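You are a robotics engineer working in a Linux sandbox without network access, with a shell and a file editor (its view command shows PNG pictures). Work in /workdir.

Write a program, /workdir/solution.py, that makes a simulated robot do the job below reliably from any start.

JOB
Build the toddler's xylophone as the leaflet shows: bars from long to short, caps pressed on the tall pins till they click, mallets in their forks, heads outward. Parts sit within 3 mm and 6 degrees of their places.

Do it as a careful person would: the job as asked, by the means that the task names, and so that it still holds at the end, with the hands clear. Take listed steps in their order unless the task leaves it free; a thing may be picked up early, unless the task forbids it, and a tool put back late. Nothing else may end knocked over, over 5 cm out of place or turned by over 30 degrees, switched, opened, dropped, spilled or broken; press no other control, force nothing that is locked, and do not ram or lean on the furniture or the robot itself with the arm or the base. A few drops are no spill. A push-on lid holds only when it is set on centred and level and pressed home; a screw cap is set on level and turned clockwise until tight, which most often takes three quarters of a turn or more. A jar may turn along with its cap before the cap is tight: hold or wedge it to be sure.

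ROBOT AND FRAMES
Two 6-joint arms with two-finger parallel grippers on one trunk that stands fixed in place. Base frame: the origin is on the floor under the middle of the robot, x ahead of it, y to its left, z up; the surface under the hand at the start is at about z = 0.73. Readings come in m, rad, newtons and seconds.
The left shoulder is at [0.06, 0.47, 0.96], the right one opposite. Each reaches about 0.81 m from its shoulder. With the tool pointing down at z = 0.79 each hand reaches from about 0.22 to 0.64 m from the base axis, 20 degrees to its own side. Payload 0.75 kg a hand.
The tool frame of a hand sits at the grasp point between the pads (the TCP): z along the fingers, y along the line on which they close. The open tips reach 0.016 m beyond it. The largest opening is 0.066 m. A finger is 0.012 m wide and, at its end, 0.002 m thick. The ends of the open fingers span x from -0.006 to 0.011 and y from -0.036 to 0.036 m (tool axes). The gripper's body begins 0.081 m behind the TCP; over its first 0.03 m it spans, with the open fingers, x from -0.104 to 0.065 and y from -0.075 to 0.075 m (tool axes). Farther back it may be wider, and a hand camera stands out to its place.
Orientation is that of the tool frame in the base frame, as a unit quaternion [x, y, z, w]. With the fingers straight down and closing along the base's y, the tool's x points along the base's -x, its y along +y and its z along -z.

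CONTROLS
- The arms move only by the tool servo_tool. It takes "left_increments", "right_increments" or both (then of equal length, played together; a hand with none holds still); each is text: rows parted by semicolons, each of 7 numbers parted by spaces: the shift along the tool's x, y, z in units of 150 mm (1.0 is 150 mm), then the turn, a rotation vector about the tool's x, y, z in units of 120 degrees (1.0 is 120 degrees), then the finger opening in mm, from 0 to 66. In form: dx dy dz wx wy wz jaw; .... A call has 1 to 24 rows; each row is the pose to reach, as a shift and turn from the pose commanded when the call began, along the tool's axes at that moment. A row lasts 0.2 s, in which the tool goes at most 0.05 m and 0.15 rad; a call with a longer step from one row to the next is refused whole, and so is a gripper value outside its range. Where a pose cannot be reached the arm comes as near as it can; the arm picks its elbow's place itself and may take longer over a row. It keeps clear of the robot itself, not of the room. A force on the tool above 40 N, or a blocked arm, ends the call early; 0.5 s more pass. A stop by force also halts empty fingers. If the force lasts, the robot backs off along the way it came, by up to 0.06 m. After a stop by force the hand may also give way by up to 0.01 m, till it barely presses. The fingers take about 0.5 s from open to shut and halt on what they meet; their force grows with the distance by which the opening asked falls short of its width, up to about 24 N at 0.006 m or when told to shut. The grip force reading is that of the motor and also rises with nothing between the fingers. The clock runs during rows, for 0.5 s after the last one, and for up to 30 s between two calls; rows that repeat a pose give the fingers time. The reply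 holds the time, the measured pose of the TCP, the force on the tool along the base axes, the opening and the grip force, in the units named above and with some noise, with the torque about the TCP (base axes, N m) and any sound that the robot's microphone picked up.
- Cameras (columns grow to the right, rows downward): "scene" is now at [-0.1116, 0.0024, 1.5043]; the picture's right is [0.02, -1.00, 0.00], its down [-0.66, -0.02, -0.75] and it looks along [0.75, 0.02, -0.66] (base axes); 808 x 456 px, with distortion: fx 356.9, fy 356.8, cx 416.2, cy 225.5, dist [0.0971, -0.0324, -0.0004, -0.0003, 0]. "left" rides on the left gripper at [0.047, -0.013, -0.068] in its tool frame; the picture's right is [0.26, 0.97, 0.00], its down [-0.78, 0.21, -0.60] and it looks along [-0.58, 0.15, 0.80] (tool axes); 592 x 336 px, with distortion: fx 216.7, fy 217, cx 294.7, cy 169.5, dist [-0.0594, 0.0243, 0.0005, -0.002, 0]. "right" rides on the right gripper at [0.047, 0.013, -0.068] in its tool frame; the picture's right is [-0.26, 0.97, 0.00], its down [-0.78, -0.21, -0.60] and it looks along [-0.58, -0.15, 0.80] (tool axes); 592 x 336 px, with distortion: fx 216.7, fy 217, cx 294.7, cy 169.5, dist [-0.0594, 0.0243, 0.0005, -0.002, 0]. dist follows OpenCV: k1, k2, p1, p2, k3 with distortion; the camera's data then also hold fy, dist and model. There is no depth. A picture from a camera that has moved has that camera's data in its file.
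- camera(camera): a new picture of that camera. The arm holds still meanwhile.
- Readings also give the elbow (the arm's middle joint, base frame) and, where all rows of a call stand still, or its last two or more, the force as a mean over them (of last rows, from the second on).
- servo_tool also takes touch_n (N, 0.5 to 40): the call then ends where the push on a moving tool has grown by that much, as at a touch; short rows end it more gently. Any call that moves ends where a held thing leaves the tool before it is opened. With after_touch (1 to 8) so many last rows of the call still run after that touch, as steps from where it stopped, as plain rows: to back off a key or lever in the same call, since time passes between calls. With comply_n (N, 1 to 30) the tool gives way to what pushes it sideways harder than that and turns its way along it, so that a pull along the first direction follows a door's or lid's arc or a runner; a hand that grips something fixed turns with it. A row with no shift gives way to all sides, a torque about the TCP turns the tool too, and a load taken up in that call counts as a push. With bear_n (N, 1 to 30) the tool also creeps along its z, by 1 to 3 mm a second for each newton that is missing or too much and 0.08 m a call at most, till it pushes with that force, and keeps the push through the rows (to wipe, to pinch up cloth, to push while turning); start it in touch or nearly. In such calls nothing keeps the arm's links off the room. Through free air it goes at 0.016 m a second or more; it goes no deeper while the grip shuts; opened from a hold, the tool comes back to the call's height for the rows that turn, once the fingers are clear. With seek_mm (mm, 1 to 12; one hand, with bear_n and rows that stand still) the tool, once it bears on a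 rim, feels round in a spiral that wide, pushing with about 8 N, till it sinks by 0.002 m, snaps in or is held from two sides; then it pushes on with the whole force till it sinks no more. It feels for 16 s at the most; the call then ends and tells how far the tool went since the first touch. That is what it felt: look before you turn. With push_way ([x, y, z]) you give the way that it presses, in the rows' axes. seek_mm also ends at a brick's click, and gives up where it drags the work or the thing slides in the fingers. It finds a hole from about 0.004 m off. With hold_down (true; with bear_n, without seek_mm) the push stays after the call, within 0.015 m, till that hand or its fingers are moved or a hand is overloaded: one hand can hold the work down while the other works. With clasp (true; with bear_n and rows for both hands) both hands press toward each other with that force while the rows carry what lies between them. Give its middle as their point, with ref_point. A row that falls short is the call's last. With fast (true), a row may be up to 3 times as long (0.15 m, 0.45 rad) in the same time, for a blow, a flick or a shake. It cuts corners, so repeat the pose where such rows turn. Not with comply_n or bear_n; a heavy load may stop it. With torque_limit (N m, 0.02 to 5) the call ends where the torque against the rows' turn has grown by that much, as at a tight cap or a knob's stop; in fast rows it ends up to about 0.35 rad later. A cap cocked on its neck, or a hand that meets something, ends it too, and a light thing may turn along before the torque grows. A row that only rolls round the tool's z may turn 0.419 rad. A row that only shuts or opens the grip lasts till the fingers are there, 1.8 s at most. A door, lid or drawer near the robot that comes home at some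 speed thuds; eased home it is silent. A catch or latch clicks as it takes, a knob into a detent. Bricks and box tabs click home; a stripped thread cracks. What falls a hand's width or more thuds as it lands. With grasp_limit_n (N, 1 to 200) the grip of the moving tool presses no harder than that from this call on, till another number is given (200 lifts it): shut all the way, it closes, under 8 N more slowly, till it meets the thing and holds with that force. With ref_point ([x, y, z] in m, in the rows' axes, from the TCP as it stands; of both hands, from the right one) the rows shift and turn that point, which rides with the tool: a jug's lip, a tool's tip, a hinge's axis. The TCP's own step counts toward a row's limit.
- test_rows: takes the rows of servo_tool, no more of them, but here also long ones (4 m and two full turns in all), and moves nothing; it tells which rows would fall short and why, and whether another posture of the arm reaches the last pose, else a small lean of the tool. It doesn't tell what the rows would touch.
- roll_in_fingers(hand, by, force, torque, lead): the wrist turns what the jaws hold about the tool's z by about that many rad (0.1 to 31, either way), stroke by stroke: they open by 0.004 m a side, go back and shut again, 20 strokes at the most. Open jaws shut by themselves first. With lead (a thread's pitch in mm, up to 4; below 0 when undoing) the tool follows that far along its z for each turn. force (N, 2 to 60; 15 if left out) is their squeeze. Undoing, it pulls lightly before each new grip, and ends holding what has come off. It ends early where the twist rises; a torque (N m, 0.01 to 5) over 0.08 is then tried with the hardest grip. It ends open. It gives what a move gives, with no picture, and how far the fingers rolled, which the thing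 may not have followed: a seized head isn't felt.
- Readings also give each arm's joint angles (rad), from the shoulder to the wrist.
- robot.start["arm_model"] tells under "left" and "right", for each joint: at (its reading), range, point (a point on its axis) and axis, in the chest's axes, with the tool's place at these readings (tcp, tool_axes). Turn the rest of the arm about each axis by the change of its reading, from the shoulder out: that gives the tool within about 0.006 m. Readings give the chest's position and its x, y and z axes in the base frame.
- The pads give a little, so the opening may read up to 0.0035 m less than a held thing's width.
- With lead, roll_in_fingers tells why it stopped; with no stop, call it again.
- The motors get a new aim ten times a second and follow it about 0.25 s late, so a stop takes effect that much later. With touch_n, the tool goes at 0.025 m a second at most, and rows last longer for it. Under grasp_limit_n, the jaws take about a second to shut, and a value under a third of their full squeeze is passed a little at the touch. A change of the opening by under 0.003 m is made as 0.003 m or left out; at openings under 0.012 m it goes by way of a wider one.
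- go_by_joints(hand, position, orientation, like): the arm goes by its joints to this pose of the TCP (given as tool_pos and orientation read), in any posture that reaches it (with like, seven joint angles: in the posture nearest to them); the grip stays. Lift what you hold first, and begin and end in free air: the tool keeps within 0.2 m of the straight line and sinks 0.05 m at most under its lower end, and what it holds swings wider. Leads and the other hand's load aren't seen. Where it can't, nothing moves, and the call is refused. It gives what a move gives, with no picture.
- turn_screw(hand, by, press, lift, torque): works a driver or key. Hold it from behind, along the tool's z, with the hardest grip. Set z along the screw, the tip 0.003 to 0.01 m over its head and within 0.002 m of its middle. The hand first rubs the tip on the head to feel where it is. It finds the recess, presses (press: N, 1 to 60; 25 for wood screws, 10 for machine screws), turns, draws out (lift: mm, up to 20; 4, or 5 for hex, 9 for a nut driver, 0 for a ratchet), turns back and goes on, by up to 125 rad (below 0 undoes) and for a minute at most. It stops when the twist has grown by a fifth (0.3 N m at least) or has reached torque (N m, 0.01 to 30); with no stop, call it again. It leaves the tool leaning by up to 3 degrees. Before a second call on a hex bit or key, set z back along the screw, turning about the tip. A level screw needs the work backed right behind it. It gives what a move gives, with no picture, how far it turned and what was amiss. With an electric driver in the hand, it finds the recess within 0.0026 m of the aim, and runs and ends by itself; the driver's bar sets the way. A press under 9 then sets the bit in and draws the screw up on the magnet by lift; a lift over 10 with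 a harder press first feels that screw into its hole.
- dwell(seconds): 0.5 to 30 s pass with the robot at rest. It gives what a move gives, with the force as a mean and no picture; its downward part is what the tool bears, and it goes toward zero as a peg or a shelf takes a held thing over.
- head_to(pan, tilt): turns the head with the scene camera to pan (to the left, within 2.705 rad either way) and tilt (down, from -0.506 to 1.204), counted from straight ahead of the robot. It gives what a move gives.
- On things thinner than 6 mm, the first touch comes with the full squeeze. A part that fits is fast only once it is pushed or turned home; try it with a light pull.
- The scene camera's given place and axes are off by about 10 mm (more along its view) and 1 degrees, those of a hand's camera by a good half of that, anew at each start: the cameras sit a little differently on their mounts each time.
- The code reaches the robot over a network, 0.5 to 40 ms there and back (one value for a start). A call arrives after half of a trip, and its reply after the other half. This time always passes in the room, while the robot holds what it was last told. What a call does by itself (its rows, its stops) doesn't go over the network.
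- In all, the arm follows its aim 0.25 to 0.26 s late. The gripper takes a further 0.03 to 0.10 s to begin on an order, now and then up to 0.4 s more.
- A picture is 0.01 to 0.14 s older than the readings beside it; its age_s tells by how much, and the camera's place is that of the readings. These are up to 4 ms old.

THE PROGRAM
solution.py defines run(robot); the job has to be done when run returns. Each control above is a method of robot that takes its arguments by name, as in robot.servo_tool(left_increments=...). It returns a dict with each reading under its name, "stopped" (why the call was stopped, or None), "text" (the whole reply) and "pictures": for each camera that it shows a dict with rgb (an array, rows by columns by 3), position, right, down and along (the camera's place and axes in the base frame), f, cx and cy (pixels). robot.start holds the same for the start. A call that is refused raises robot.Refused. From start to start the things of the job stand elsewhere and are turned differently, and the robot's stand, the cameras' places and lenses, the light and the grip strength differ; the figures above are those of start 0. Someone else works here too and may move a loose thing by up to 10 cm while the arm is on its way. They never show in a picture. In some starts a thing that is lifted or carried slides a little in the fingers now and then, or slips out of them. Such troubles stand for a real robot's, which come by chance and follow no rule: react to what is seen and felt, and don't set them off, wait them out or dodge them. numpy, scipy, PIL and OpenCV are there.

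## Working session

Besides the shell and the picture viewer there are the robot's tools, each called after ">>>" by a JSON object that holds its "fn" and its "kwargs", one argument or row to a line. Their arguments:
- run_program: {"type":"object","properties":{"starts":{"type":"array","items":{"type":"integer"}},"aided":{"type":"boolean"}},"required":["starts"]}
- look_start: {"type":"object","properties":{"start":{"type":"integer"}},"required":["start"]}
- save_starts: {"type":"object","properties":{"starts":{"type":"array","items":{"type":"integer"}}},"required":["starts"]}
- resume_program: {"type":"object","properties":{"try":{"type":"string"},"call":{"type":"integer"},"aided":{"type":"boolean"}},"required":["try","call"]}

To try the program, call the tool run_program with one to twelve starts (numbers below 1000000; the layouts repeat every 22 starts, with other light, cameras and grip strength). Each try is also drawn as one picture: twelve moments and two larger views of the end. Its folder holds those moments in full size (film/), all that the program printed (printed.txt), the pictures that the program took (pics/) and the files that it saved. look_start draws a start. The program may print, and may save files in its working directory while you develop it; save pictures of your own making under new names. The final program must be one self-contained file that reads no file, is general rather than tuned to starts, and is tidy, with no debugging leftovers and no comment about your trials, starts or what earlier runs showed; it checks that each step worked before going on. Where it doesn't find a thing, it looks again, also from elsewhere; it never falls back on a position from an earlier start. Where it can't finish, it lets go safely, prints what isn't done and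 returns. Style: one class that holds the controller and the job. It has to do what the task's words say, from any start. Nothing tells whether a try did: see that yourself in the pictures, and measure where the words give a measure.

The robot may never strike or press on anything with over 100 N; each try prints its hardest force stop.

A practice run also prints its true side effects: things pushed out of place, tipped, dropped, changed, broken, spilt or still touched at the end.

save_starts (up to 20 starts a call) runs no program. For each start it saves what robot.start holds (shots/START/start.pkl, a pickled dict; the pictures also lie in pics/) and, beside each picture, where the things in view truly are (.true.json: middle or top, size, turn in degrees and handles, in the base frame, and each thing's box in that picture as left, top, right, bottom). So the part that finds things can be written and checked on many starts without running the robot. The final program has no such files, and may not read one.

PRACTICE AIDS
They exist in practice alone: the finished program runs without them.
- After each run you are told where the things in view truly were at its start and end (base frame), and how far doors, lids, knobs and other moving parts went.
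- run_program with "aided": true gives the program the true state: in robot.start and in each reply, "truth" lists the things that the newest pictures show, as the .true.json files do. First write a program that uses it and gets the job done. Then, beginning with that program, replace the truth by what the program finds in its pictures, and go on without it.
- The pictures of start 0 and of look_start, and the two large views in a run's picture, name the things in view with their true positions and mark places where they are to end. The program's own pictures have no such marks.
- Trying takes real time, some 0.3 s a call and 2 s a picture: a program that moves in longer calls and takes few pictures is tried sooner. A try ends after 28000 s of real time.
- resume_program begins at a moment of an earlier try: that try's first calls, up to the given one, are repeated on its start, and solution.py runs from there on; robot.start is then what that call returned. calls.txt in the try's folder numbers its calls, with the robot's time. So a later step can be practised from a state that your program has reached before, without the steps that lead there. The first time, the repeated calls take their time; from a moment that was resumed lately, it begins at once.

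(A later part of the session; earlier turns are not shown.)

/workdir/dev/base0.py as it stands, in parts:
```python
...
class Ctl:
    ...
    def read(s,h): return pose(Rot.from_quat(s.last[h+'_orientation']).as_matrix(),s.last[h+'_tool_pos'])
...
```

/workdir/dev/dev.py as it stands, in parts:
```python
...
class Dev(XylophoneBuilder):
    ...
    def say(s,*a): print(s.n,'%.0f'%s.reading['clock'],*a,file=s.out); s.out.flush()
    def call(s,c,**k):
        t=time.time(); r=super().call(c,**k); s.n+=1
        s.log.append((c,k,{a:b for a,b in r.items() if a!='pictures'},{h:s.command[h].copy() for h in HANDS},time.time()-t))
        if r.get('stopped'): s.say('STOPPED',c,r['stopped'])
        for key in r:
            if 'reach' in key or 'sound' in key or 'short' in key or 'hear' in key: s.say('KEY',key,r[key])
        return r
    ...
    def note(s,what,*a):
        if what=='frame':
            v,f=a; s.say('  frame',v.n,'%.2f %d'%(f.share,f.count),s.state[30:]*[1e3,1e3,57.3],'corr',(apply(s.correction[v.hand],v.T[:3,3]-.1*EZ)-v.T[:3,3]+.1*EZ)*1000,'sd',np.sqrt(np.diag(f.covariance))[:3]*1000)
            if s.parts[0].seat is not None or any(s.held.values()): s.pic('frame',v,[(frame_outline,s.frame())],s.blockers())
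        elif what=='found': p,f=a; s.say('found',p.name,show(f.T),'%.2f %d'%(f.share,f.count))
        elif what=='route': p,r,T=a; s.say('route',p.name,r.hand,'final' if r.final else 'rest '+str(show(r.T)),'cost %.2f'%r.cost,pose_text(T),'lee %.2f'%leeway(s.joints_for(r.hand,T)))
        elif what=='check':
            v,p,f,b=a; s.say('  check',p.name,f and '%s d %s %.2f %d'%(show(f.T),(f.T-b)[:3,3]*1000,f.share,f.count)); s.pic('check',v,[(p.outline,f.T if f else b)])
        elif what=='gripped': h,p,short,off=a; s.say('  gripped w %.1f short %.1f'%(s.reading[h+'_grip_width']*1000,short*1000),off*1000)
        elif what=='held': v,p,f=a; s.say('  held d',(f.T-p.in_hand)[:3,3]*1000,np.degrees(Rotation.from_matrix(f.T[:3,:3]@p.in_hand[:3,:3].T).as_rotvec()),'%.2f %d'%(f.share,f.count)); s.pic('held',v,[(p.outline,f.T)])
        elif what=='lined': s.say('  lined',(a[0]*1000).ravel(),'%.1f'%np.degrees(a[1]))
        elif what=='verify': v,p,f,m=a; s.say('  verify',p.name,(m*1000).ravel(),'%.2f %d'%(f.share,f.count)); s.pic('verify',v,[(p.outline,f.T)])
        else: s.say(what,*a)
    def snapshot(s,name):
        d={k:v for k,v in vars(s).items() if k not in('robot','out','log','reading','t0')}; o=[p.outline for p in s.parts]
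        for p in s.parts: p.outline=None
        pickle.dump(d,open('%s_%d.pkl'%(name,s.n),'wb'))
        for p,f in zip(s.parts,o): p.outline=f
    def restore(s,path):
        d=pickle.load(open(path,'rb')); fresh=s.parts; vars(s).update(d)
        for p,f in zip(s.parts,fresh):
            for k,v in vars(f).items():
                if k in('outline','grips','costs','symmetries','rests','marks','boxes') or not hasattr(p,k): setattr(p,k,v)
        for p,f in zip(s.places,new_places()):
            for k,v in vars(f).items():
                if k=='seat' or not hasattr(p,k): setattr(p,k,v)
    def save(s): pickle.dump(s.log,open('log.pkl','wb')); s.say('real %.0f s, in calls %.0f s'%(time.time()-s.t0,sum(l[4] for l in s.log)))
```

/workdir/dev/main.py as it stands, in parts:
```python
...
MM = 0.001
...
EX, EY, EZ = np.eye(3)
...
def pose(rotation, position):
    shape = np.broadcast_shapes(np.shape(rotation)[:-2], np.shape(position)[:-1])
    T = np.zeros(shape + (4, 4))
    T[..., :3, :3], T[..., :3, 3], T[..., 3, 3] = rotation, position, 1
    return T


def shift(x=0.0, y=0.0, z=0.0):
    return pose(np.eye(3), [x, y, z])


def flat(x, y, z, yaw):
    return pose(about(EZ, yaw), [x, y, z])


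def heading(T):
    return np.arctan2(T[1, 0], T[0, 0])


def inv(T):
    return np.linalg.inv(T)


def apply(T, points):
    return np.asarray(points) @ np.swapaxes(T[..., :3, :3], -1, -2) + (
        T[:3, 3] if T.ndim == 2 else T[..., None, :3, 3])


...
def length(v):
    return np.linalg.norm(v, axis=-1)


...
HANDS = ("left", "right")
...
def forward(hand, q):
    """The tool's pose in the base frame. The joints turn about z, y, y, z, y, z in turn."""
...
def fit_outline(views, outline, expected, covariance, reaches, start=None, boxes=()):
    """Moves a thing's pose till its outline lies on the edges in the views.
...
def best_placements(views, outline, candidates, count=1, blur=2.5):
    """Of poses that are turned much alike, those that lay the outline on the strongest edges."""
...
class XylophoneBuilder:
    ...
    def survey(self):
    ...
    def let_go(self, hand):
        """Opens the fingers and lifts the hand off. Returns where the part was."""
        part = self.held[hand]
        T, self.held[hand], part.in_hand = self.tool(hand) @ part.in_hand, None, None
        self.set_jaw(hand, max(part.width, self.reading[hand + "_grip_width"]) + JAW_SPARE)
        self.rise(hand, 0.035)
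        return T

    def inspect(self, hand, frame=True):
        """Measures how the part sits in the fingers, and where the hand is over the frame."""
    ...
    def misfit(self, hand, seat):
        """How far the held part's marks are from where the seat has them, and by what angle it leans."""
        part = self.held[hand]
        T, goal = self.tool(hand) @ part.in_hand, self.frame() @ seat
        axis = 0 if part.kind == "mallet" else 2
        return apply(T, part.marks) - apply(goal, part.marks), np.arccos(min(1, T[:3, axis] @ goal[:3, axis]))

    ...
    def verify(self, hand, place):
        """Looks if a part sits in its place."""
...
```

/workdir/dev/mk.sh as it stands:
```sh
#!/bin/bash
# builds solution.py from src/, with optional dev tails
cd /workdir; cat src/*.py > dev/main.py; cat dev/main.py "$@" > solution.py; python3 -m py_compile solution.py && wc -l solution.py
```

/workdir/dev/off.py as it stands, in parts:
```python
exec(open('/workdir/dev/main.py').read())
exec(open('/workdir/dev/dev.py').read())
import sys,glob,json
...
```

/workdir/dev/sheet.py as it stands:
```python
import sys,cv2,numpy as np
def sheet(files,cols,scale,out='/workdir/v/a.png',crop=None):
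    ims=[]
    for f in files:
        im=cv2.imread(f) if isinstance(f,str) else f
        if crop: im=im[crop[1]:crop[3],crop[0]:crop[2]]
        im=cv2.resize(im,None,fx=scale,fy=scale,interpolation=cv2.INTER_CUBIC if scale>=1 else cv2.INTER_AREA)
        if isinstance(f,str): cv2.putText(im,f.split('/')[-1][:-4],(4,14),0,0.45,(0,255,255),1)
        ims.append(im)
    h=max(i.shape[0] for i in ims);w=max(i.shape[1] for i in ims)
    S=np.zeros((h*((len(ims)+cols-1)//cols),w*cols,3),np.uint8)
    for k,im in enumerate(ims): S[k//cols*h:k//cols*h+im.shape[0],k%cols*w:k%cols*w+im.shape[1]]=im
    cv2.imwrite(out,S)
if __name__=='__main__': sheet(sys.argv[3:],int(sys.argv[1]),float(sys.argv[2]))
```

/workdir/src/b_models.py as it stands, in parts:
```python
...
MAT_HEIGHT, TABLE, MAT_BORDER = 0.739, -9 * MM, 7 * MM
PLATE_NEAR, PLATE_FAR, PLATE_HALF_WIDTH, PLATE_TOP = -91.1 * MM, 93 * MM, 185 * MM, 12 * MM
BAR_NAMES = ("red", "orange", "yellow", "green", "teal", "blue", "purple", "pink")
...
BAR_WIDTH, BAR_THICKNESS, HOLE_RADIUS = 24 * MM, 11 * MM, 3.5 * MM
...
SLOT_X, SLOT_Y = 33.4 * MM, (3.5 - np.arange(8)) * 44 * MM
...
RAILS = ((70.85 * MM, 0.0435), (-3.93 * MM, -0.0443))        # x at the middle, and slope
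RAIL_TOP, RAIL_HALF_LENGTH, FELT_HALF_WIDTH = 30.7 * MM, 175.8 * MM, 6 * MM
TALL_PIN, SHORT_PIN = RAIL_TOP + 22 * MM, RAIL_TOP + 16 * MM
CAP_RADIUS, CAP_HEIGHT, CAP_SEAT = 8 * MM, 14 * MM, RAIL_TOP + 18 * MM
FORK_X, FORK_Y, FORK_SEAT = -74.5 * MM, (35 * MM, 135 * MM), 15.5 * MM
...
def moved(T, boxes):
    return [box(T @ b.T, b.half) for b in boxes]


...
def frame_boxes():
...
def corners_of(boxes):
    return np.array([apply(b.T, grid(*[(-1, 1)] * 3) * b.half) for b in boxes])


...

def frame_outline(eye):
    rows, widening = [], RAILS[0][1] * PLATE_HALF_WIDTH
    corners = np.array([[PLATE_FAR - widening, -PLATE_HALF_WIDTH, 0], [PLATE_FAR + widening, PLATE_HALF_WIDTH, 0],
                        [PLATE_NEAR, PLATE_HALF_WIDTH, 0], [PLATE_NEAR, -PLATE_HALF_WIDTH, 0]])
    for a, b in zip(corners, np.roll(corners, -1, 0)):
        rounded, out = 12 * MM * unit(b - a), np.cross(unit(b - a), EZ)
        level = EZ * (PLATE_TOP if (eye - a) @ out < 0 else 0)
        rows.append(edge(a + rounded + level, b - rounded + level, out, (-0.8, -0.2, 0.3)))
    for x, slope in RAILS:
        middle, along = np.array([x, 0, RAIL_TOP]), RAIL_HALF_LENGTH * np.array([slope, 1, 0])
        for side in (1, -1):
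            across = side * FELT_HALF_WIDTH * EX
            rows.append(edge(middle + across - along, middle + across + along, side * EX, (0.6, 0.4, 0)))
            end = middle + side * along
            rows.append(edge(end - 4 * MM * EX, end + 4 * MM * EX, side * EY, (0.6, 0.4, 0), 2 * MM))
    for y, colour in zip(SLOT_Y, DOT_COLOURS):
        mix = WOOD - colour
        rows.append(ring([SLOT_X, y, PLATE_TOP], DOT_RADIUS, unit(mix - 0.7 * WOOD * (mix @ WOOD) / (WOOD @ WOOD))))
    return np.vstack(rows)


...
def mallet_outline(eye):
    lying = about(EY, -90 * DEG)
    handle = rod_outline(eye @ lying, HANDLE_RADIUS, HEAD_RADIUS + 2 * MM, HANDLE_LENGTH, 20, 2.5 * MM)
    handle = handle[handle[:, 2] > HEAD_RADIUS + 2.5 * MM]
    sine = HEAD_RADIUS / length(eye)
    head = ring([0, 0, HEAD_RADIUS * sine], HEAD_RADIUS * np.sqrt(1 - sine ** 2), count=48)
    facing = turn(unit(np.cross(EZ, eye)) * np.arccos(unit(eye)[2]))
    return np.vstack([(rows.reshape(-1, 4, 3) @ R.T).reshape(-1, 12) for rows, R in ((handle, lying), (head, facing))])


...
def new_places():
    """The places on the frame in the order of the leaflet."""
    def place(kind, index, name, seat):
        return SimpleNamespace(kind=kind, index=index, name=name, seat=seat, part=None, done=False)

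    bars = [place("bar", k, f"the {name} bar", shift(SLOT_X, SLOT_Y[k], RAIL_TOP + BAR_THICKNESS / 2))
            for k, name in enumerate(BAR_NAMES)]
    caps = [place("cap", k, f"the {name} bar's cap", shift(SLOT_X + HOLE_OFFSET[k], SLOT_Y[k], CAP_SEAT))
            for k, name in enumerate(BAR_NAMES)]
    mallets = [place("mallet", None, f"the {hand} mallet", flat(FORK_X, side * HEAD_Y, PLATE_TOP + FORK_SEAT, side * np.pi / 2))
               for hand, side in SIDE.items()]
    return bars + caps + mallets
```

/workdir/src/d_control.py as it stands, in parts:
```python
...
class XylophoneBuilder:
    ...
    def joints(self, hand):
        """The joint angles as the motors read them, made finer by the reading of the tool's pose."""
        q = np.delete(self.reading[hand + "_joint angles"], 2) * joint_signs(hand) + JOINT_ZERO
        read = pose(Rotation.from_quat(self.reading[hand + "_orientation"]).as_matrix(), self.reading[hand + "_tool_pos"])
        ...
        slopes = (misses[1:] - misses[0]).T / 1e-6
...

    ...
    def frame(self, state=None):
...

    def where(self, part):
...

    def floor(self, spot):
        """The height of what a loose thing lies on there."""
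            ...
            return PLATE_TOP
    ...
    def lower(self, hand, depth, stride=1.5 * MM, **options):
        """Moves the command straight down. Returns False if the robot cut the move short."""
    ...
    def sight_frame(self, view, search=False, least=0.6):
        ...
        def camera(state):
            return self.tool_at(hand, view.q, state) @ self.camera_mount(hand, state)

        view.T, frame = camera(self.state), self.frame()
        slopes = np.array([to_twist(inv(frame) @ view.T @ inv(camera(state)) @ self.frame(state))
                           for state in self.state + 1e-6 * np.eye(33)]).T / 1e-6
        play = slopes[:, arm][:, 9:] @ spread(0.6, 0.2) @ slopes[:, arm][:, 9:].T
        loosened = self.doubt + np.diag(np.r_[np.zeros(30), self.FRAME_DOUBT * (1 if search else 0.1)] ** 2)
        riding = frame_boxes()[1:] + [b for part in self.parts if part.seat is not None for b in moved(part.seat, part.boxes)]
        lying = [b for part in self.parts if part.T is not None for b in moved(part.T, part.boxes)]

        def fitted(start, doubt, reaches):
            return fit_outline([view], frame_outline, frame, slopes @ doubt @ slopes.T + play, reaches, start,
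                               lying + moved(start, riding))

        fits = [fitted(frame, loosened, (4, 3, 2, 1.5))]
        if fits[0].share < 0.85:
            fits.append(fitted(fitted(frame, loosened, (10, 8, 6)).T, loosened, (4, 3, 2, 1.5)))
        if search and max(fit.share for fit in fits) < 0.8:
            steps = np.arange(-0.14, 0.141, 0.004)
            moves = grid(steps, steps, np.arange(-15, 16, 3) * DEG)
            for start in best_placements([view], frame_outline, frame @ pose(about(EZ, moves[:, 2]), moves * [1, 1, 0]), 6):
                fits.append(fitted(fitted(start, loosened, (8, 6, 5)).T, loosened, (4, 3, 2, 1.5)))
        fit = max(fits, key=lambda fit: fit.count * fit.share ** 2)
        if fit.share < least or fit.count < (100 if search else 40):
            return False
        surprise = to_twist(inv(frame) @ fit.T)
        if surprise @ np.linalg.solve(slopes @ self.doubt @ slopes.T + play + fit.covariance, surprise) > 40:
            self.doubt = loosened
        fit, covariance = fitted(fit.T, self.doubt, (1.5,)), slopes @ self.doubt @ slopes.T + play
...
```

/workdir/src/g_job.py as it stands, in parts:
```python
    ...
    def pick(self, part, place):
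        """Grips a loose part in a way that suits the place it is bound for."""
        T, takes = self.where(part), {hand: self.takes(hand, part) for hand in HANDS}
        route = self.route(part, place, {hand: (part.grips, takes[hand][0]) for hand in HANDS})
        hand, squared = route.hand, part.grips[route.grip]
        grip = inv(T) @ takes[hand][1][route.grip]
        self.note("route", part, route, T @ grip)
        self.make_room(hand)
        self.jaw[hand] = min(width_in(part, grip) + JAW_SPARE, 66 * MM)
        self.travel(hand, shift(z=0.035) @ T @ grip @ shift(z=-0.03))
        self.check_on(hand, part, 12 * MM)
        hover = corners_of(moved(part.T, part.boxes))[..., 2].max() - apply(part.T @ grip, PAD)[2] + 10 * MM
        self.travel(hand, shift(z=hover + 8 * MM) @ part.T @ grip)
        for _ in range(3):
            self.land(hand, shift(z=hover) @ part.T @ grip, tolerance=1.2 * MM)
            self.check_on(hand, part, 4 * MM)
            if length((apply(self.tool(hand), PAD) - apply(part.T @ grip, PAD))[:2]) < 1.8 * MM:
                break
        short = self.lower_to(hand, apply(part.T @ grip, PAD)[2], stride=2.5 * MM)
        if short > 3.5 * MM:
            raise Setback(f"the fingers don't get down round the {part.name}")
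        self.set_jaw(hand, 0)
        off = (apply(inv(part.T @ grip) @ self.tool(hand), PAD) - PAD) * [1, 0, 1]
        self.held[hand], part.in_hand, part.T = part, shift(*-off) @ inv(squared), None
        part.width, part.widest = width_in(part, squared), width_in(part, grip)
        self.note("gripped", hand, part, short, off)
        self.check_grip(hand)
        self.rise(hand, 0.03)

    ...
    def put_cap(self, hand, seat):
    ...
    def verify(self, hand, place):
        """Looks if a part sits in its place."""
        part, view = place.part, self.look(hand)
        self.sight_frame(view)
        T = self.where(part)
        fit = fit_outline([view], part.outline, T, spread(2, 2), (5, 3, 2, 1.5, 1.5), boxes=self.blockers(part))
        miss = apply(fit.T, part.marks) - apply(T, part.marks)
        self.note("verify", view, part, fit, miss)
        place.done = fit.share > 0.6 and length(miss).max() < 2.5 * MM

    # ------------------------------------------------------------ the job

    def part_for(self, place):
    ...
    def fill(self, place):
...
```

View /workdir/v/a.png

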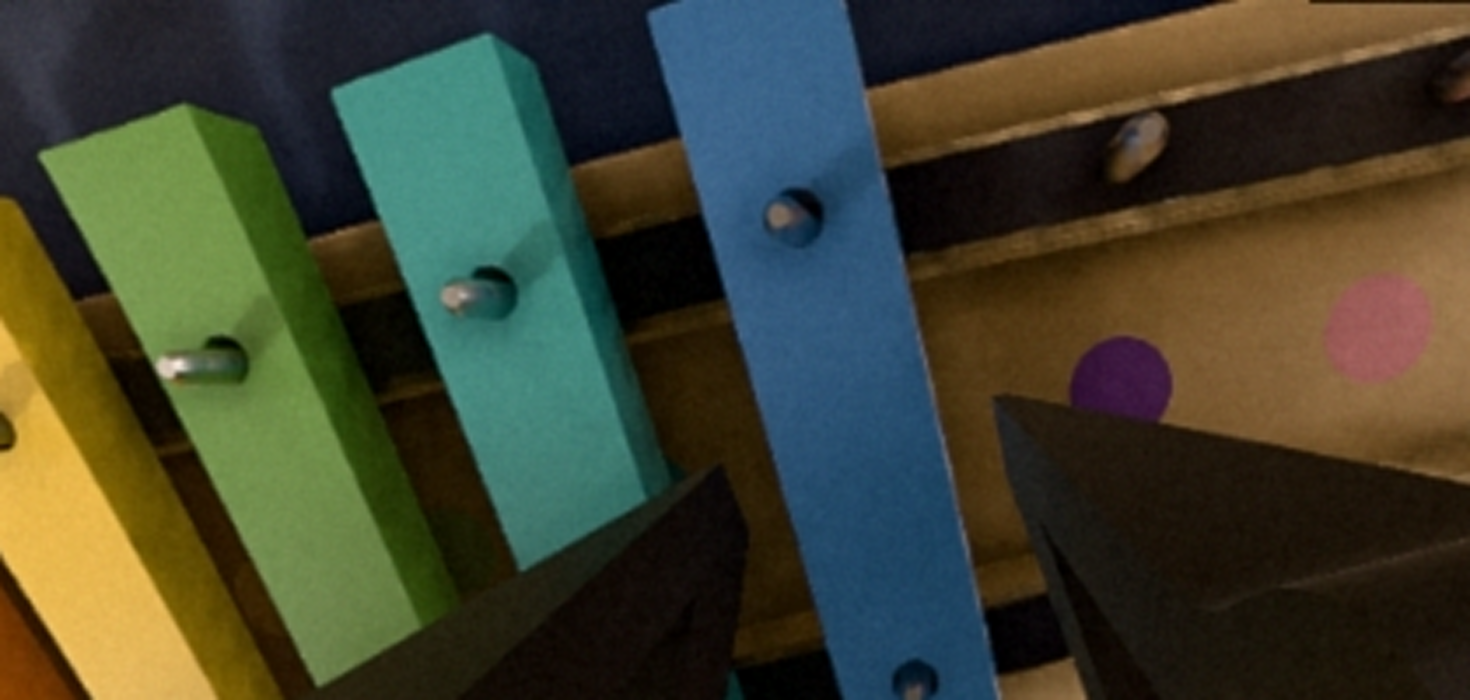

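```bash
cd /workdir; python3 - <<'E'
import re
def sub(f,a,b,n=1):
    s=open(f).read(); assert s.count(a)>=1,(f,a); open(f,'w').write(s.replace(a,b) if n==0 else s.replace(a,b,n))
B='src/b_models.py'
sub(B,'PLATE_NEAR, PLATE_FAR, PLATE_HALF_WIDTH, PLATE_TOP = -91.1 * MM, 93 * MM, 185 * MM, 12 * MM','PLATE_NEAR, PLATE_FAR, PLATE_HALF_WIDTH = -91.1 * MM, 93 * MM, 185 * MM\nPLATE_BOTTOM, PLATE_TOP = 2.2 * MM, 14.2 * MM')
sub(B,'RAIL_TOP, RAIL_HALF_LENGTH, FELT_HALF_WIDTH = 30.7 * MM','RAIL_TOP, RAIL_HALF_LENGTH, FELT_HALF_WIDTH = 32.9 * MM')
sub(B,'level = EZ * (PLATE_TOP if (eye - a) @ out < 0 else 0)','level = EZ * (PLATE_TOP if (eye - a) @ out < 0 else PLATE_BOTTOM)')
sub(B,'TALL_PIN, SHORT_PIN = RAIL_TOP + 22 * MM, RAIL_TOP + 16 * MM','BAR_SEAT, TALL_PIN, SHORT_PIN = RAIL_TOP + 6.5 * MM, RAIL_TOP + 22 * MM, RAIL_TOP + 16 * MM')
sub(B,'shift(SLOT_X, SLOT_Y[k], RAIL_TOP + BAR_THICKNESS / 2)','shift(SLOT_X, SLOT_Y[k], BAR_SEAT)')
sub(B,'CAP_SEAT = 8 * MM, 14 * MM, RAIL_TOP + 18 * MM','CAP_SEAT = 8 * MM, 14 * MM, RAIL_TOP + 20 * MM')
sub(B,'''def frame_outline(eye):
    rows, widening = [], RAILS[0][1] * PLATE_HALF_WIDTH
''','''def carried(outline, T):
    rows = (outline.reshape(-1, 4, 3) @ T[:3, :3].T).reshape(-1, 12)
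    return np.c_[rows[:, :3] + T[:3, 3], rows[:, 3:9], outline[:, 9:]]


def frame_outline(seated, eye):
    """The frame's edges and dots, with the parts that are on it."""
    rows = [carried(part.outline(apply(inv(part.seat), eye)), part.seat)[::2] for part in seated]
    widening = RAILS[0][1] * PLATE_HALF_WIDTH
''')
sub(B,'''    return np.vstack([(rows.reshape(-1, 4, 3) @ R.T).reshape(-1, 12) for rows, R in ((handle, lying), (head, facing))])''',
'''    return np.vstack([carried(handle, pose(lying, np.zeros(3))), carried(head, pose(facing, np.zeros(3)))])''')
D='src/d_control.py'
sub(D,'''        riding = frame_boxes()[1:] + [b for part in self.parts if part.seat is not None for b in moved(part.seat, part.boxes)]
''','''        seated = [part for part in self.parts if part.seat is not None]
        outline = partial(frame_outline, [place.part for place in self.places if place.done])
        riding = frame_boxes()[1:] + [b for part in seated for b in moved(part.seat, part.boxes)]
''')
sub(D,'fit_outline([view], frame_outline, frame,','fit_outline([view], outline, frame,')
sub(D,'best_placements([view], frame_outline, frame','best_placements([view], outline, frame')
G='src/g_job.py'
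sub(G,'''        T, takes = self.where(part), {hand: self.takes(hand, part) for hand in HANDS}
''','''        lowest = sorted(corners_of(moved(part.T, part.boxes))[0], key=lambda corner: corner[2])[:4]
        part.T = shift(z=max(0, min(self.floor(corner) - corner[2] for corner in lowest))) @ part.T
        T, takes = part.T, {hand: self.takes(hand, part) for hand in HANDS}
''')
sub(G,'''        place.done = fit.share > 0.6 and length(miss).max() < 2.5 * MM
''','''        place.done = fit.share > 0.6 and length(miss).max() < 2.5 * MM
        if place.done and part.kind == "bar":
            part.seat = inv(self.frame()) @ flat(*fit.T[:2, 3], BAR_SEAT, heading(fit.T))
''')
sub('dev/dev.py',"[(frame_outline,s.frame())]","[(partial(frame_outline,[p.part for p in s.places if p.done]),s.frame())]")
sub('dev/dev.py',"if 'reach' in key or 'sound' in key or 'short' in key or 'hear' in key: s.say('KEY',key,r[key])","if not(key.startswith(('left','right','chest','head')) or key in('stopped','text','clock','pictures','taken','truth')): s.say('KEY',key,r[key])")
E
cat > dev/x5.py <<'E'
def run(robot):
    s=Dev(robot)
    try:
        s.survey(); s.snapshot('survey')
        for place in s.places[:8]:
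            s.fill(place); s.say('DONE' if place.done else 'FAILED',place.name)
            if not place.done: return
        s.snapshot('bars')
        place=s.places[8]; s.put_cap=lambda hand,seat:(XylophoneBuilder.put_cap(s,hand,seat),1/0)
        try: s.fill(place)
        except ZeroDivisionError: del s.put_cap; s.snapshot('cap')
    finally: s.save()
E
dev/mk.sh dev/dev.py dev/x5.py
```

```text
1617 solution.py
```

>>> {"fn": "run_program", "kwargs": {
  "starts": [0,13]
}}

```text
start 0: the program ran to its end; ended at 611 s after 362 calls; force stops 0; side effects: wx cap is still touched; wx cap does not stay where it was left; picture: runs/014_start0/film.png
truly, at the start (base frame, m): xylophone frame middle [0.521, -0.035, 0.766], turned -90.0 degrees; red tone bar middle [0.595, -0.326, 0.744], turned -88.0 degrees; orange tone bar middle [0.595, 0.2, 0.744], turned -93.0 degrees; yellow tone bar middle [0.575, 0.417, 0.744], turned 69.0 degrees; green tone bar middle [0.595, -0.382, 0.744], turned -91.0 degrees; teal tone bar middle [0.595, -0.27, 0.744], turned -88.0 degrees; blue tone bar middle [0.485, 0.322, 0.744], turned -69.0 degrees; purple tone bar middle [0.611, -0.467, 0.744], turned 119.0 degrees; pink tone bar middle [0.697, 0.343, 0.744], turned -98.0 degrees; xylophone mallet middle [0.676, 0.062, 0.755], turned 90.0 degrees; xylophone mallet middle [0.675, -0.133, 0.755], turned -90.0 degrees; pin cap middle [0.683, 0.271, 0.746], turned 70.0 degrees; pin cap middle [0.391, -0.404, 0.746], turned -65.0 degrees; pin cap middle [0.395, 0.183, 0.746], turned 4.0 degrees; pin cap middle [0.37, -0.296, 0.737], turned -21.0 degrees; pin cap middle [0.396, 0.224, 0.746], turned -126.0 degrees
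truly, at the end (base frame, m): xylophone frame middle [0.521, -0.035, 0.766], turned -90.0 degrees; red tone bar middle [0.55, 0.119, 0.778], turned -90.0 degrees; orange tone bar middle [0.55, 0.074, 0.778], turned -90.0 degrees; yellow tone bar middle [0.549, 0.031, 0.778], turned -90.0 degrees; green tone bar middle [0.55, -0.014, 0.778], turned -90.0 degrees; teal tone bar middle [0.551, -0.058, 0.778], turned -90.0 degrees; blue tone bar middle [0.551, -0.101, 0.778], turned 90.0 degrees; purple tone bar middle [0.551, -0.146, 0.778], turned 90.0 degrees; pink tone bar middle [0.55, -0.19, 0.778], turned 90.0 degrees; xylophone mallet middle [0.676, 0.062, 0.755], turned 90.0 degrees; xylophone mallet middle [0.676, -0.133, 0.755], turned -90.0 degrees; pin cap middle [0.594, 0.119, 0.808], turned 101.0 degrees; pin cap middle [0.391, -0.404, 0.746], turned -65.0 degrees; pin cap middle [0.395, 0.183, 0.746], turned 4.0 degrees; pin cap middle [0.37, -0.296, 0.737], turned -21.0 degrees; pin cap middle [0.396, 0.224, 0.746], turned -126.0 degrees
the green bar: a move was cut short: stopped in row 6 (right hand): the held thing left the tool; the commanded pose is now the measured one
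the green bar: the green bar isn't in the grip

start 13: the program ran to its end; ended at 418 s after 250 calls; force stops 0; side effects: none; picture: runs/014_start13/film.png
truly, at the start (base frame, m): xylophone frame middle [0.521, -0.035, 0.766], turned -90.0 degrees; red tone bar middle [0.401, -0.393, 0.744], turned -93.0 degrees; orange tone bar middle [0.679, 0.211, 0.744], turned -90.0 degrees; yellow tone bar middle [0.58, 0.401, 0.744], turned -132.0 degrees; green tone bar middle [0.595, -0.382, 0.744], turned -91.0 degrees; teal tone bar middle [0.566, -0.27, 0.744], turned -100.0 degrees; blue tone bar middle [0.441, 0.379, 0.744], turned 105.0 degrees; purple tone bar middle [0.595, -0.512, 0.735], turned -90.0 degrees; pink tone bar middle [0.595, 0.256, 0.744], turned -91.0 degrees; xylophone mallet middle [0.676, 0.063, 0.755], turned 90.0 degrees; xylophone mallet middle [0.676, -0.133, 0.755], turned -90.0 degrees; pin cap middle [0.369, 0.167, 0.737], turned -55.0 degrees; pin cap middle [0.418, -0.351, 0.746], turned -47.0 degrees; pin cap middle [0.665, 0.403, 0.746], turned 32.0 degrees; pin cap middle [0.368, -0.274, 0.737], turned 32.0 degrees; pin cap middle [0.401, 0.005, 0.746], turned -31.0 degrees
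truly, at the end (base frame, m): xylophone frame middle [0.521, -0.035, 0.766], turned -90.0 degrees; red tone bar middle [0.549, 0.119, 0.778], turned 90.0 degrees; orange tone bar middle [0.55, 0.074, 0.778], turned -90.0 degrees; yellow tone bar middle [0.55, 0.03, 0.778], turned -90.0 degrees; green tone bar middle [0.549, -0.014, 0.778], turned -90.0 degrees; teal tone bar middle [0.551, -0.057, 0.778], turned -90.0 degrees; blue tone bar middle [0.55, -0.102, 0.778], turned -90.0 degrees; pink tone bar middle [0.595, 0.256, 0.744], turned -91.0 degrees; xylophone mallet middle [0.676, 0.063, 0.755], turned 90.0 degrees; pin cap middle [0.369, 0.167, 0.737], turned -55.0 degrees; pin cap middle [0.418, -0.351, 0.746], turned -47.0 degrees; pin cap middle [0.665, 0.403, 0.746], turned 32.0 degrees; pin cap middle [0.368, -0.274, 0.737], turned 32.0 degrees; pin cap middle [0.401, 0.005, 0.746], turned -31.0 degrees; pin cap middle [0.468, -0.329, 0.746], turned 74.0 degrees; pin cap middle [0.365, 0.035, 0.737], turned 84.0 degrees
the purple bar: no hand can take the purple bar there
the purple bar: no hand can take the purple bar there
the purple bar: no hand can take the purple bar there
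the purple bar: no hand can take the purple bar there
the purple bar: no hand can take the purple bar there
the purple bar: no hand can take the purple bar there
the purple bar: no hand can take the purple bar there
the purple bar: no hand can take the purple bar there
the purple bar: no hand can take the purple bar there
the purple bar: no hand can take the purple bar there
the purple bar: no hand can take the purple bar there
the purple bar: no hand can take the purple bar there
```

```bash
cd /workdir; grep -n -B8 -A25 STOPPED runs/014_start0/o.txt | cut -c1-170; tail -42 runs/014_start0/o.txt | cut -c1-170; tail -1 runs/014_start13/o.txt; ls runs/014_start0/*.pkl
```

```text
109-152 251   frame 152 0.90 321 [515.4 -35.4   0.2] corr [-0.  -0.1  0. ] sd [0.  0.1 0.1]
110-152 251   verify yellow bar [-0.6  0.4 -0.2 -0.6  0.5  0. ] 1.00 132
111-152 251 DONE the yellow bar
112-152 251 route green bar right rest [280.    0.   -3.5   0.   -0.  120. ] cost 2.02 [ 590.6 -383.4   18.6] az -1 tilt 20 xz 0.34 lee 0.23
113-155 256   check green bar [ 595.2 -382.8    5.2   -0.1    0.2  179.2] d [ 1.2  0.7 -0.6] 1.00 137
114-159 263   check green bar [ 594.9 -383.     5.     0.1    0.3  179.1] d [-0.2 -0.3 -0.2] 1.00 133
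115-161 266   gripped w 23.0 short -1.9 [-0.7  0.   1.8]
116-162 267 route green bar right rest [280.    0.   -3.5  -0.   -0.  120. ] cost 2.44 [281.7  -3.    7.4] az 120 tilt 20 xz 0.34 lee 0.42
117:164 274 STOPPED servo_tool stopped in row 6 (right hand): the held thing left the tool; the commanded pose is now the measured one
118-164 274 KEY heard thud
119-164 274 KEY stopped in row 6 (right hand) the held thing left the tool; the commanded pose is now the measured one
120-165 276 route green bar right rest [280.    0.   -3.5  -0.   -0.  120. ] cost 2.44 [281.7  -3.    7.4] az 120 tilt 20 xz 0.34 lee 0.42
121-173 290   frame 173 1.00 87 [515.6 -35.5   0.2] corr [-0.3 -0.  -0.2] sd [0.3 0.8 0.6]
122-173 290 found green bar [230.8 -47.3  -2.7  -0.1   0.  120.9] 0.90 124
123-173 290 route green bar right final cost 2.45 [250.  -79.4   5.5] az 121 tilt 45 xz 0.71 lee 0.51
124-176 298   check green bar [231.5 -47.6  -3.2   0.    0.3 120.9] d [ 0.7 -0.3 -0.5] 1.00 156
125-180 304   check green bar [231.4 -47.6  -3.2   0.1   0.3 121. ] d [-0.1  0.1 -0. ] 0.92 122
126-182 307   gripped w 23.0 short -0.5 [-1.1  0.  -0.2]
127-183 309 route green bar right final cost 0.44 [510.6 -13.6  47. ] az 0 tilt 45 xz 0.71 lee 0.19
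128-186 317   held d [ 0.2 -0.   0.5] [ 0.3  0.2 -0.8] 0.96 80
129-186 317   frame 186 0.84 245 [515.4 -36.1   0.2] corr [0.1 0.5 0.5] sd [0.  0.1 0.1]
130-193 332   held d [ 0.1  0.  -0. ] [-0.1 -0.1 -0.1] 0.94 78
131-193 332   frame 193 0.85 242 [515.3 -36.3   0.2] corr [0.1 0.2 0.3] sd [0.  0.1 0.1]
132-193 332   lined [ 0.5 -1.  26.2  0.5 -0.9 26.3] 0.2
133-199 344   held d [-0. -0.  0.] [ 0. -0.  0.] 0.95 79
134-199 344   frame 199 0.84 232 [515.4 -36.5   0.2] corr [-0.1  0.2  0.3] sd [0.  0.1 0.1]
135-199 344   lined [ 0.2  0.7 24.4  0.2  0.5 24.3] 0.2
136-202 347   held d [-0.1 -0.   0. ] [-0.1  0.2 -0. ] 0.92 76
137-202 347   frame 202 0.78 189 [515.4 -36.6   0.2] corr [ 0.1  0.1 -0.1] sd [0.1 0.1 0.1]
138-202 347   lined [ 0.4 -0.9 11.1  0.4 -0.8 10.6] 0.5
139-207 352   frame 207 0.85 251 [515.4 -36.5   0.2] corr [-0.1 -0.   0.4] sd [0.  0.1 0.1]
140-207 352   verify green bar [-0.2 -0.9  0.1 -0.2 -0.8 -0.1] 0.97 123
141-207 352 DONE the green bar
142-207 352 route teal bar right final cost 0.22 [ 588.5 -271.5   17.5] az 2 tilt 25 xz 0.42 lee 0.24
292 491   held d [ 0. -0.  0.] [-0.1 -0.1 -0. ] 0.99 92
292 491   frame 292 0.89 170 [515.1 -36.4   0.1] corr [ 0.2 -0.2  0.2] sd [0.1 0.1 0.1]
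292 491   lined [ 0.3 -1.1 10.3  0.3 -1.1 10.3] 0.2
297 496   frame 297 0.90 224 [515.1 -36.3   0.1] corr [ 0.1 -0.  -0.1] sd [0.1 0.1 0.1]
297 496   verify purple bar [ 0.7 -1.   0.4  0.7 -0.9 -0.1] 0.97 110
297 496 DONE the purple bar
297 496 route pink bar left rest [280.    0.   -3.5   0.   -0.    0. ] cost 3.43 [678.  344.6  19. ] az -8 tilt 20 xz -0.34 lee 0.17
300 502   check pink bar [694.1 341.9   4.7   0.5  -0.1 172. ] d [ 0.4 -0.5  1.2] 1.00 138
305 511   check pink bar [694.5 341.9   4.5   0.5  -0.2 172. ] d [ 0.4 -0.  -0.2] 1.00 138
307 514   gripped w 23.0 short -2.2 [ 2.4 -0.   1.4]
308 516 route pink bar left rest [310.  -60.   -3.5   0.    0.  105. ] cost 2.25 [305.4 -43.    9.9] az -75 tilt 20 xz -0.34 lee 0.34
310 521   held d [-1.1 -0.3  0.5] [-0.2 -0.6 -0.1] 1.00 111
316 530 route pink bar right final cost 0.01 [311.4 -65.8   7.7] az 105 tilt 30 xz 0.50 lee 0.30
319 538   check pink bar [311.6 -60.7  -3.2  -0.    0.1 105.1] d [1.6 0.1 0.3] 1.00 138
323 544   check pink bar [311.8 -60.9  -3.   -0.    0.2 105.1] d [ 0.2 -0.1  0.2] 1.00 138
326 547   gripped w 23.0 short -0.8 [0.2 0.  0.9]
327 549 route pink bar right final cost 0.00 [ 544.2 -190.3   49.9] az 0 tilt 30 xz 0.50 lee 0.29
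330 557   held d [-0.3  0.3  0.2] [0.5 0.6 0.7] 0.90 94
330 557   frame 330 0.95 183 [515.1 -36.2   0.1] corr [-0.1 -0.2 -0.1] sd [0.1 0.1 0.1]
336 568   held d [-0.1 -0.  -0. ] [0.1 0.2 0. ] 0.91 95
336 568   frame 336 0.95 160 [515.1 -36.2   0.1] corr [-0.1  0.1 -0.3] sd [0.1 0.1 0.1]
336 568   lined [-0.1  0.7 25.2 -0.1  0.6 25. ] 0.2
338 571   held d [-0.  0. -0.] [ 0.  0. -0.] 0.93 97
338 571   frame 338 0.94 159 [515.1 -36.2   0.1] corr [ 0.   0.  -0.3] sd [0.1 0.1 0.1]
338 571   lined [-0.2 -0.3 25.7 -0.2 -0.1 25.8] 0.2
340 574   held d [0.1 0.  0. ] [-0.2 -0.3 -0.2] 0.88 92
340 574   frame 340 0.86 120 [515.1 -36.3   0.1] corr [ 0.1  0.1 -0.3] sd [0.1 0.1 0.1]
340 574   lined [-0.5 -1.3  9.5 -0.5 -1.1 10.2] 0.7
345 579   frame 345 0.92 174 [515.  -36.3   0.1] corr [ 0.1 -0.  -0.5] sd [0.1 0.1 0.1]
345 579   verify pink bar [ 0.1 -1.1 -0.3  0.1 -1.2 -0.3] 1.00 124
345 579 DONE the pink bar
345 579 route cap left final cost 0.16 [672.1 275.5  16.7] az -30 tilt 30 xz 0.50 lee 0.21
349 587   check cap [680.9 270.3   5.2  -0.1  -0.1   0. ] d [-0.  -0.1 -1.8] 1.00 50
352 591   check cap [681.2 270.1   4.4  -0.1  -0.1  -0. ] d [ 0.3 -0.2 -0.8] 1.00 50
354 594   gripped w 15.0 short 0.5 [-1.4  0.  -1.4]
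355 596 route cap left final cost 0.01 [580.2 117.9  63. ] az 0 tilt 30 xz 0.50 lee 0.28
358 604   held d [-0.4 -0.5  1.2] [-0.1  0.2 -0. ] 1.00 27
358 604   frame 358 0.95 244 [515.  -36.1   0.1] corr [ 0.  -0.2 -0. ] sd [0.1 0.1 0.1]
362 611   held d [ 0. -0. -0.] [-0.   0.1 -0. ] 1.00 27
362 611   frame 362 0.95 201 [515.  -36.1   0.1] corr [-0.1 -0.1 -0.2] sd [0.1 0.1 0.1]
362 611   lined [-0.4  0.1 12.6] 0.1
362 611 real 685 s, in calls 651 s
250 418 real 500 s, in calls 460 s
runs/014_start0/bars_345.pkl
runs/014_start0/cap_362.pkl
runs/014_start0/log.pkl
runs/014_start0/survey_39.pkl
```

```bash
cd /workdir; tail -4 runs/014_start0/calls.txt | cut -c1-150; cat > dev/x6.py <<'E'
def jac(h,q):
    T=forward(h,q); J=[]
    for k in range(6):
        d=np.zeros(6); d[k]=1e-6; U=forward(h,q+d)
        J.append(np.r_[U[:3,3]-T[:3,3],Rotation.from_matrix(U[:3,:3]@T[:3,:3].T).as_rotvec()]/1e-6)
    return np.array(J).T
def run(robot):
    s=Dev(robot)
    try:
        s.restore('/workdir/runs/014_start0/cap_362.pkl'); h='left'; part=s.held[h]; seat=s.places[8].seat
        def st(tag):
            r=s.reading; s.say(tag,'miss',s.misfit(h,seat)[0][0]*1000,'F',np.array(r[h+'_contact_force']),np.array(r[h+'_torque'])*10,'lead',(s.command[h]-s.joints(h))*1000,r.get('heard'))
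        st('start')
        for k in range(16):
            ok=s.lower(h,2*MM,0.7*MM); st('low%d'%k)
            if k%2: s.inspect(h); st('  seen')
            if not ok or s.reading.get('heard') or s.reading[h+'_contact_force'][2]>30: break
        s.inspect(h); st('end')
        s.lower(h,-6*MM); st('relax'); s.inspect(h); st('  seen')
        s.let_go(h); part.seat=seat; s.places[8].part=part; s.verify(h,s.places[8])
    finally: s.save()
E
dev/mk.sh dev/dev.py dev/x6.py
```

```text
359 606.7 s servo_tool
360 609.0 s servo_tool
361 611.4 s servo_tool
362 611.4 s camera
1626 solution.py
```

>>> {"fn": "resume_program", "kwargs": {
  "try": "014_start0",
  "call": 362
}}

```text
start 0: the program ran to its end; ended at 636 s after 30 calls; force stops 0; side effects: none; picture: runs/015_start0/film.png
truly, at the start (base frame, m): xylophone frame middle [0.521, -0.035, 0.766], turned -90.0 degrees; red tone bar middle [0.595, -0.326, 0.744], turned -88.0 degrees; orange tone bar middle [0.595, 0.2, 0.744], turned -93.0 degrees; yellow tone bar middle [0.575, 0.417, 0.744], turned 69.0 degrees; green tone bar middle [0.595, -0.382, 0.744], turned -91.0 degrees; teal tone bar middle [0.595, -0.27, 0.744], turned -88.0 degrees; blue tone bar middle [0.485, 0.322, 0.744], turned -69.0 degrees; purple tone bar middle [0.611, -0.467, 0.744], turned 119.0 degrees; pink tone bar middle [0.697, 0.343, 0.744], turned -98.0 degrees; xylophone mallet middle [0.676, 0.062, 0.755], turned 90.0 degrees; xylophone mallet middle [0.675, -0.133, 0.755], turned -90.0 degrees; pin cap middle [0.683, 0.271, 0.746], turned 70.0 degrees; pin cap middle [0.391, -0.404, 0.746], turned -65.0 degrees; pin cap middle [0.395, 0.183, 0.746], turned 4.0 degrees; pin cap middle [0.37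, -0.296, 0.737], turned -21.0 degrees; pin cap middle [0.396, 0.224, 0.746], turned -126.0 degrees
truly, at the end (base frame, m): xylophone frame middle [0.521, -0.035, 0.766], turned -90.0 degrees; red tone bar middle [0.55, 0.119, 0.778], turned -90.0 degrees; orange tone bar middle [0.551, 0.074, 0.778], turned -90.0 degrees; yellow tone bar middle [0.549, 0.031, 0.778], turned -90.0 degrees; green tone bar middle [0.55, -0.014, 0.778], turned -90.0 degrees; teal tone bar middle [0.551, -0.058, 0.778], turned -90.0 degrees; blue tone bar middle [0.551, -0.101, 0.778], turned 90.0 degrees; purple tone bar middle [0.551, -0.146, 0.778], turned 90.0 degrees; pink tone bar middle [0.55, -0.19, 0.778], turned 90.0 degrees; xylophone mallet middle [0.676, 0.062, 0.755], turned 90.0 degrees; xylophone mallet middle [0.676, -0.133, 0.755], turned -90.0 degrees; pin cap middle [0.616, 0.114, 0.792], turned 20.0 degrees; pin cap middle [0.391, -0.404, 0.746], turned -65.0 degrees; pin cap middle [0.395, 0.183, 0.746], turned 4.0 degrees; pin cap middle [0.37, -0.296, 0.737], turned -21.0 degrees; pin cap middle [0.396, 0.224, 0.746], turned -126.0 degrees
```

```bash
cd /workdir; cat runs/015_start0/o.txt | cut -c1-190; python3 dev/sheet.py 3 0.55 $(ls runs/015_start0/d/*frame.jpg | head -9)
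```

```text
362 611 start miss [-0.4 -0.  12.5] F [-0.7  1.1  0.9] [ 0.3  0.4 -0.1] lead [ -2.2 -19.1  11.2   4.3 -16.8   2.1] None
363 613 low0 miss [-0.5 -0.5 11.1] F [0.1 0.3 0.7] [0.1 0.5 0.1] lead [ -1.3 -18.5  12.    3.9 -18.    3.3] None
364 614 low1 miss [-1.2 -1.6  7.7] F [ 0.2 -0.1  0.9] [0.2 0.4 0.3] lead [  0.1 -20.7  12.    5.7 -15.3   2.8] None
365 614   held d [ 0.   0.  -0.1] [-0.  0. -0.] 1.00 27
365 614   frame 365 0.96 202 [515.  -36.1   0.1] corr [ 0.1  0.  -0. ] sd [0.1 0.1 0.1]
365 614   seen miss [-0.9 -1.5  7.9] F [ 0.2 -0.1  0.9] [0.2 0.4 0.3] lead [  0.1 -20.7  12.    5.7 -15.3   2.8] None
366 615 low2 miss [-1.  -1.8  5.4] F [-0.7  1.3  0.7] [0.2 0.4 0.2] lead [  0.3 -21.9  12.8   6.8 -14.7   0.5] None
367 616 low3 miss [-0.8 -2.2  4.9] F [ 0.1 -1.6  0.4] [0.3 0.2 0.4] lead [  0.2 -19.7  13.1   8.  -15.   -2.1] None
368 616   held d [ 0.4 -0.1  0.1] [0.2 3.4 0.1] 1.00 26
368 616   frame 368 0.94 194 [515.  -36.    0.1] corr [-0.  -0.  -0.1] sd [0.1 0.1 0.1]
368 616   seen miss [-0.1 -2.1  4.9] F [ 0.1 -1.6  0.4] [0.3 0.2 0.4] lead [  0.2 -19.7  13.1   8.  -15.   -2.1] None
369 618 low4 miss [ 0.5 -2.4  4.8] F [ 0.5 -0.8  2.4] [0.4 0.1 0. ] lead [  0.1 -16.5  11.9   6.3 -12.8   1. ] None
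370 619 low5 miss [ 0.7 -2.5  4.9] F [-2.9  0.7  4.5] [ 0.3 -0.1  0.2] lead [  0.9 -13.4  12.7   4.  -16.7   0.1] None
371 619   held d [0.  0.  0.1] [-0.1  0.6 -0.1] 1.00 26
371 619   frame 371 0.94 189 [515.  -36.    0.1] corr [-0.  -0.  -0.2] sd [0.1 0.1 0.1]
371 619   seen miss [ 0.8 -2.5  4.9] F [-2.9  0.7  4.5] [ 0.3 -0.1  0.2] lead [  0.9 -13.4  12.7   4.  -16.7   0.1] None
372 620 low6 miss [ 1.7 -3.2  4.7] F [-1.4  2.3  5.6] [ 0.4 -0.1  0. ] lead [  0.9 -11.3  13.4   2.1 -14.1  -1.1] None
373 621 low7 miss [ 2.2 -3.3  4.7] F [-4.4  3.5  8.8] [ 0.1 -0.2  0.3] lead [  1.3  -8.7  14.4  -0.1 -15.9  -1.9] None
374 621   held d [-0.  0.  0.] [-0.1  0.1 -0.1] 1.00 26
374 621   frame 374 0.96 189 [515.1 -36.1   0.1] corr [-0.2  0.1 -0.1] sd [0.1 0.1 0.1]
374 621   seen miss [ 1.9 -3.2  4.8] F [-4.4  3.5  8.8] [ 0.1 -0.2  0.3] lead [  1.3  -8.7  14.4  -0.1 -15.9  -1.9] None
375 623 low8 miss [ 2.7 -4.   4.8] F [-3.5  4.4  9.6] [ 0.7 -0.2  0.8] lead [  1.4  -8.4  20.3   1.6 -19.6  -4.8] None
376 624 low9 miss [ 3.2 -4.4  4.7] F [-3.7  2.2  9.4] [ 0.5 -0.2  0.1] lead [  1.3  -6.   21.6   2.2 -20.1  -6.5] None
377 624   held d [ 0.1  0.1 -0. ] [-0.2  0.7 -0.1] 1.00 26
377 624   frame 377 0.95 187 [515.2 -36.2   0.1] corr [-0.1  0.2  0. ] sd [0.1 0.1 0.1]
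377 624   seen miss [ 3.4 -4.4  4.9] F [-3.7  2.2  9.4] [ 0.5 -0.2  0.1] lead [  1.3  -6.   21.6   2.2 -20.1  -6.5] None
378 625 low10 miss [ 4.1 -5.2  4.7] F [-2.5  2.5 10.2] [ 1.  -0.2  0. ] lead [  1.7  -4.7  24.2   1.6 -20.3  -6.7] None
379 626 low11 miss [ 5.  -5.4  4.6] F [-1.8  2.4 10.5] [1.4 0.  0.2] lead [  1.2  -2.1  24.3  -0.  -18.4  -7.7] None
380 626   held d [ 0.2 -0.  -0.3] [-0.3  0.1 -0.1] 1.00 26
380 626   frame 380 0.95 188 [515.2 -36.1   0.1] corr [-0.  -0.1  0.1] sd [0.1 0.1 0.1]
380 626   seen miss [ 5.1 -5.7  5.1] F [-1.8  2.4 10.5] [1.4 0.  0.2] lead [  1.2  -2.1  24.3  -0.  -18.4  -7.7] None
381 628 low12 miss [ 5.9 -6.3  5.3] F [-2.3  2.9 11.1] [ 1.  -0.2  0.4] lead [  1.1   0.8  24.5  -1.6 -16.3  -6.8] None
382 629 low13 miss [ 6.4 -6.5  5.2] F [-4.6  3.  13.8] [1.4 0.1 0.5] lead [  1.    3.5  25.   -2.  -17.   -4.7] None
383 629   held d [ 0.1  0.  -0.2] [-0.3  0.2 -0.1] 1.00 26
383 629   frame 383 0.94 180 [515.2 -36.1   0.1] corr [-0. -0. -0.] sd [0.1 0.1 0.1]
383 629   seen miss [ 6.4 -6.5  5.3] F [-4.6  3.  13.8] [1.4 0.1 0.5] lead [  1.    3.5  25.   -2.  -17.   -4.7] None
384 630 low14 miss [ 6.6 -6.6  4.9] F [-7.8  5.7 17.1] [ 1.6 -0.1  0.1] lead [  1.6   5.5  26.1  -3.6 -19.8  -5. ] None
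385 631 low15 miss [ 6.9 -6.5  4.9] F [-6.2  3.5 16.7] [2.2 0.4 0.6] lead [  1.7   8.3  27.2  -4.  -22.7  -2. ] None
386 631   held d [ 0.1 -0.  -0.1] [-0.3  0.  -0.1] 1.00 26
386 631   frame 386 0.95 177 [515.3 -36.2   0.1] corr [-0.   0.2  0.2] sd [0.1 0.1 0.1]
386 631   seen miss [ 6.9 -6.3  5.3] F [-6.2  3.5 16.7] [2.2 0.4 0.6] lead [  1.7   8.3  27.2  -4.  -22.7  -2. ] None
387 631   held d [ 0.1 -0.  -0.2] [-0.3  0.1 -0.1] 1.00 26
387 631   frame 387 0.96 178 [515.3 -36.3   0.1] corr [0.  0.1 0.2] sd [0.1 0.1 0.1]
387 631 end miss [ 7.  -6.2  5.5] F [-6.2  3.5 16.7] [2.2 0.4 0.6] lead [  1.7   8.3  27.2  -4.  -22.7  -2. ] None
388 633 relax miss [ 7.4 -6.   5.4] F [-3.6  2.4 13. ] [ 1.3 -0.8  0.3] lead [  1.1  -3.3  28.1  -9.5 -14.    1.3] None
389 633   held d [ 0.  -0.  -0.1] [-0.2  0.1 -0.1] 1.00 26
389 633   frame 389 0.95 175 [515.2 -36.4   0.1] corr [0.  0.1 0.2] sd [0.1 0.1 0.1]
389 633   seen miss [ 7.4 -6.   5.5] F [-3.6  2.4 13. ] [ 1.3 -0.8  0.3] lead [  1.1  -3.3  28.1  -9.5 -14.    1.3] None
392 636   frame 392 0.92 235 [515.2 -36.3   0.1] corr [-0.  -0.2 -0.1] sd [0.1 0.1 0.1]
392 636   verify cap [-0.8 -2.1  0.3] 0.18 6
392 636 real 60 s, in calls 58 s
```

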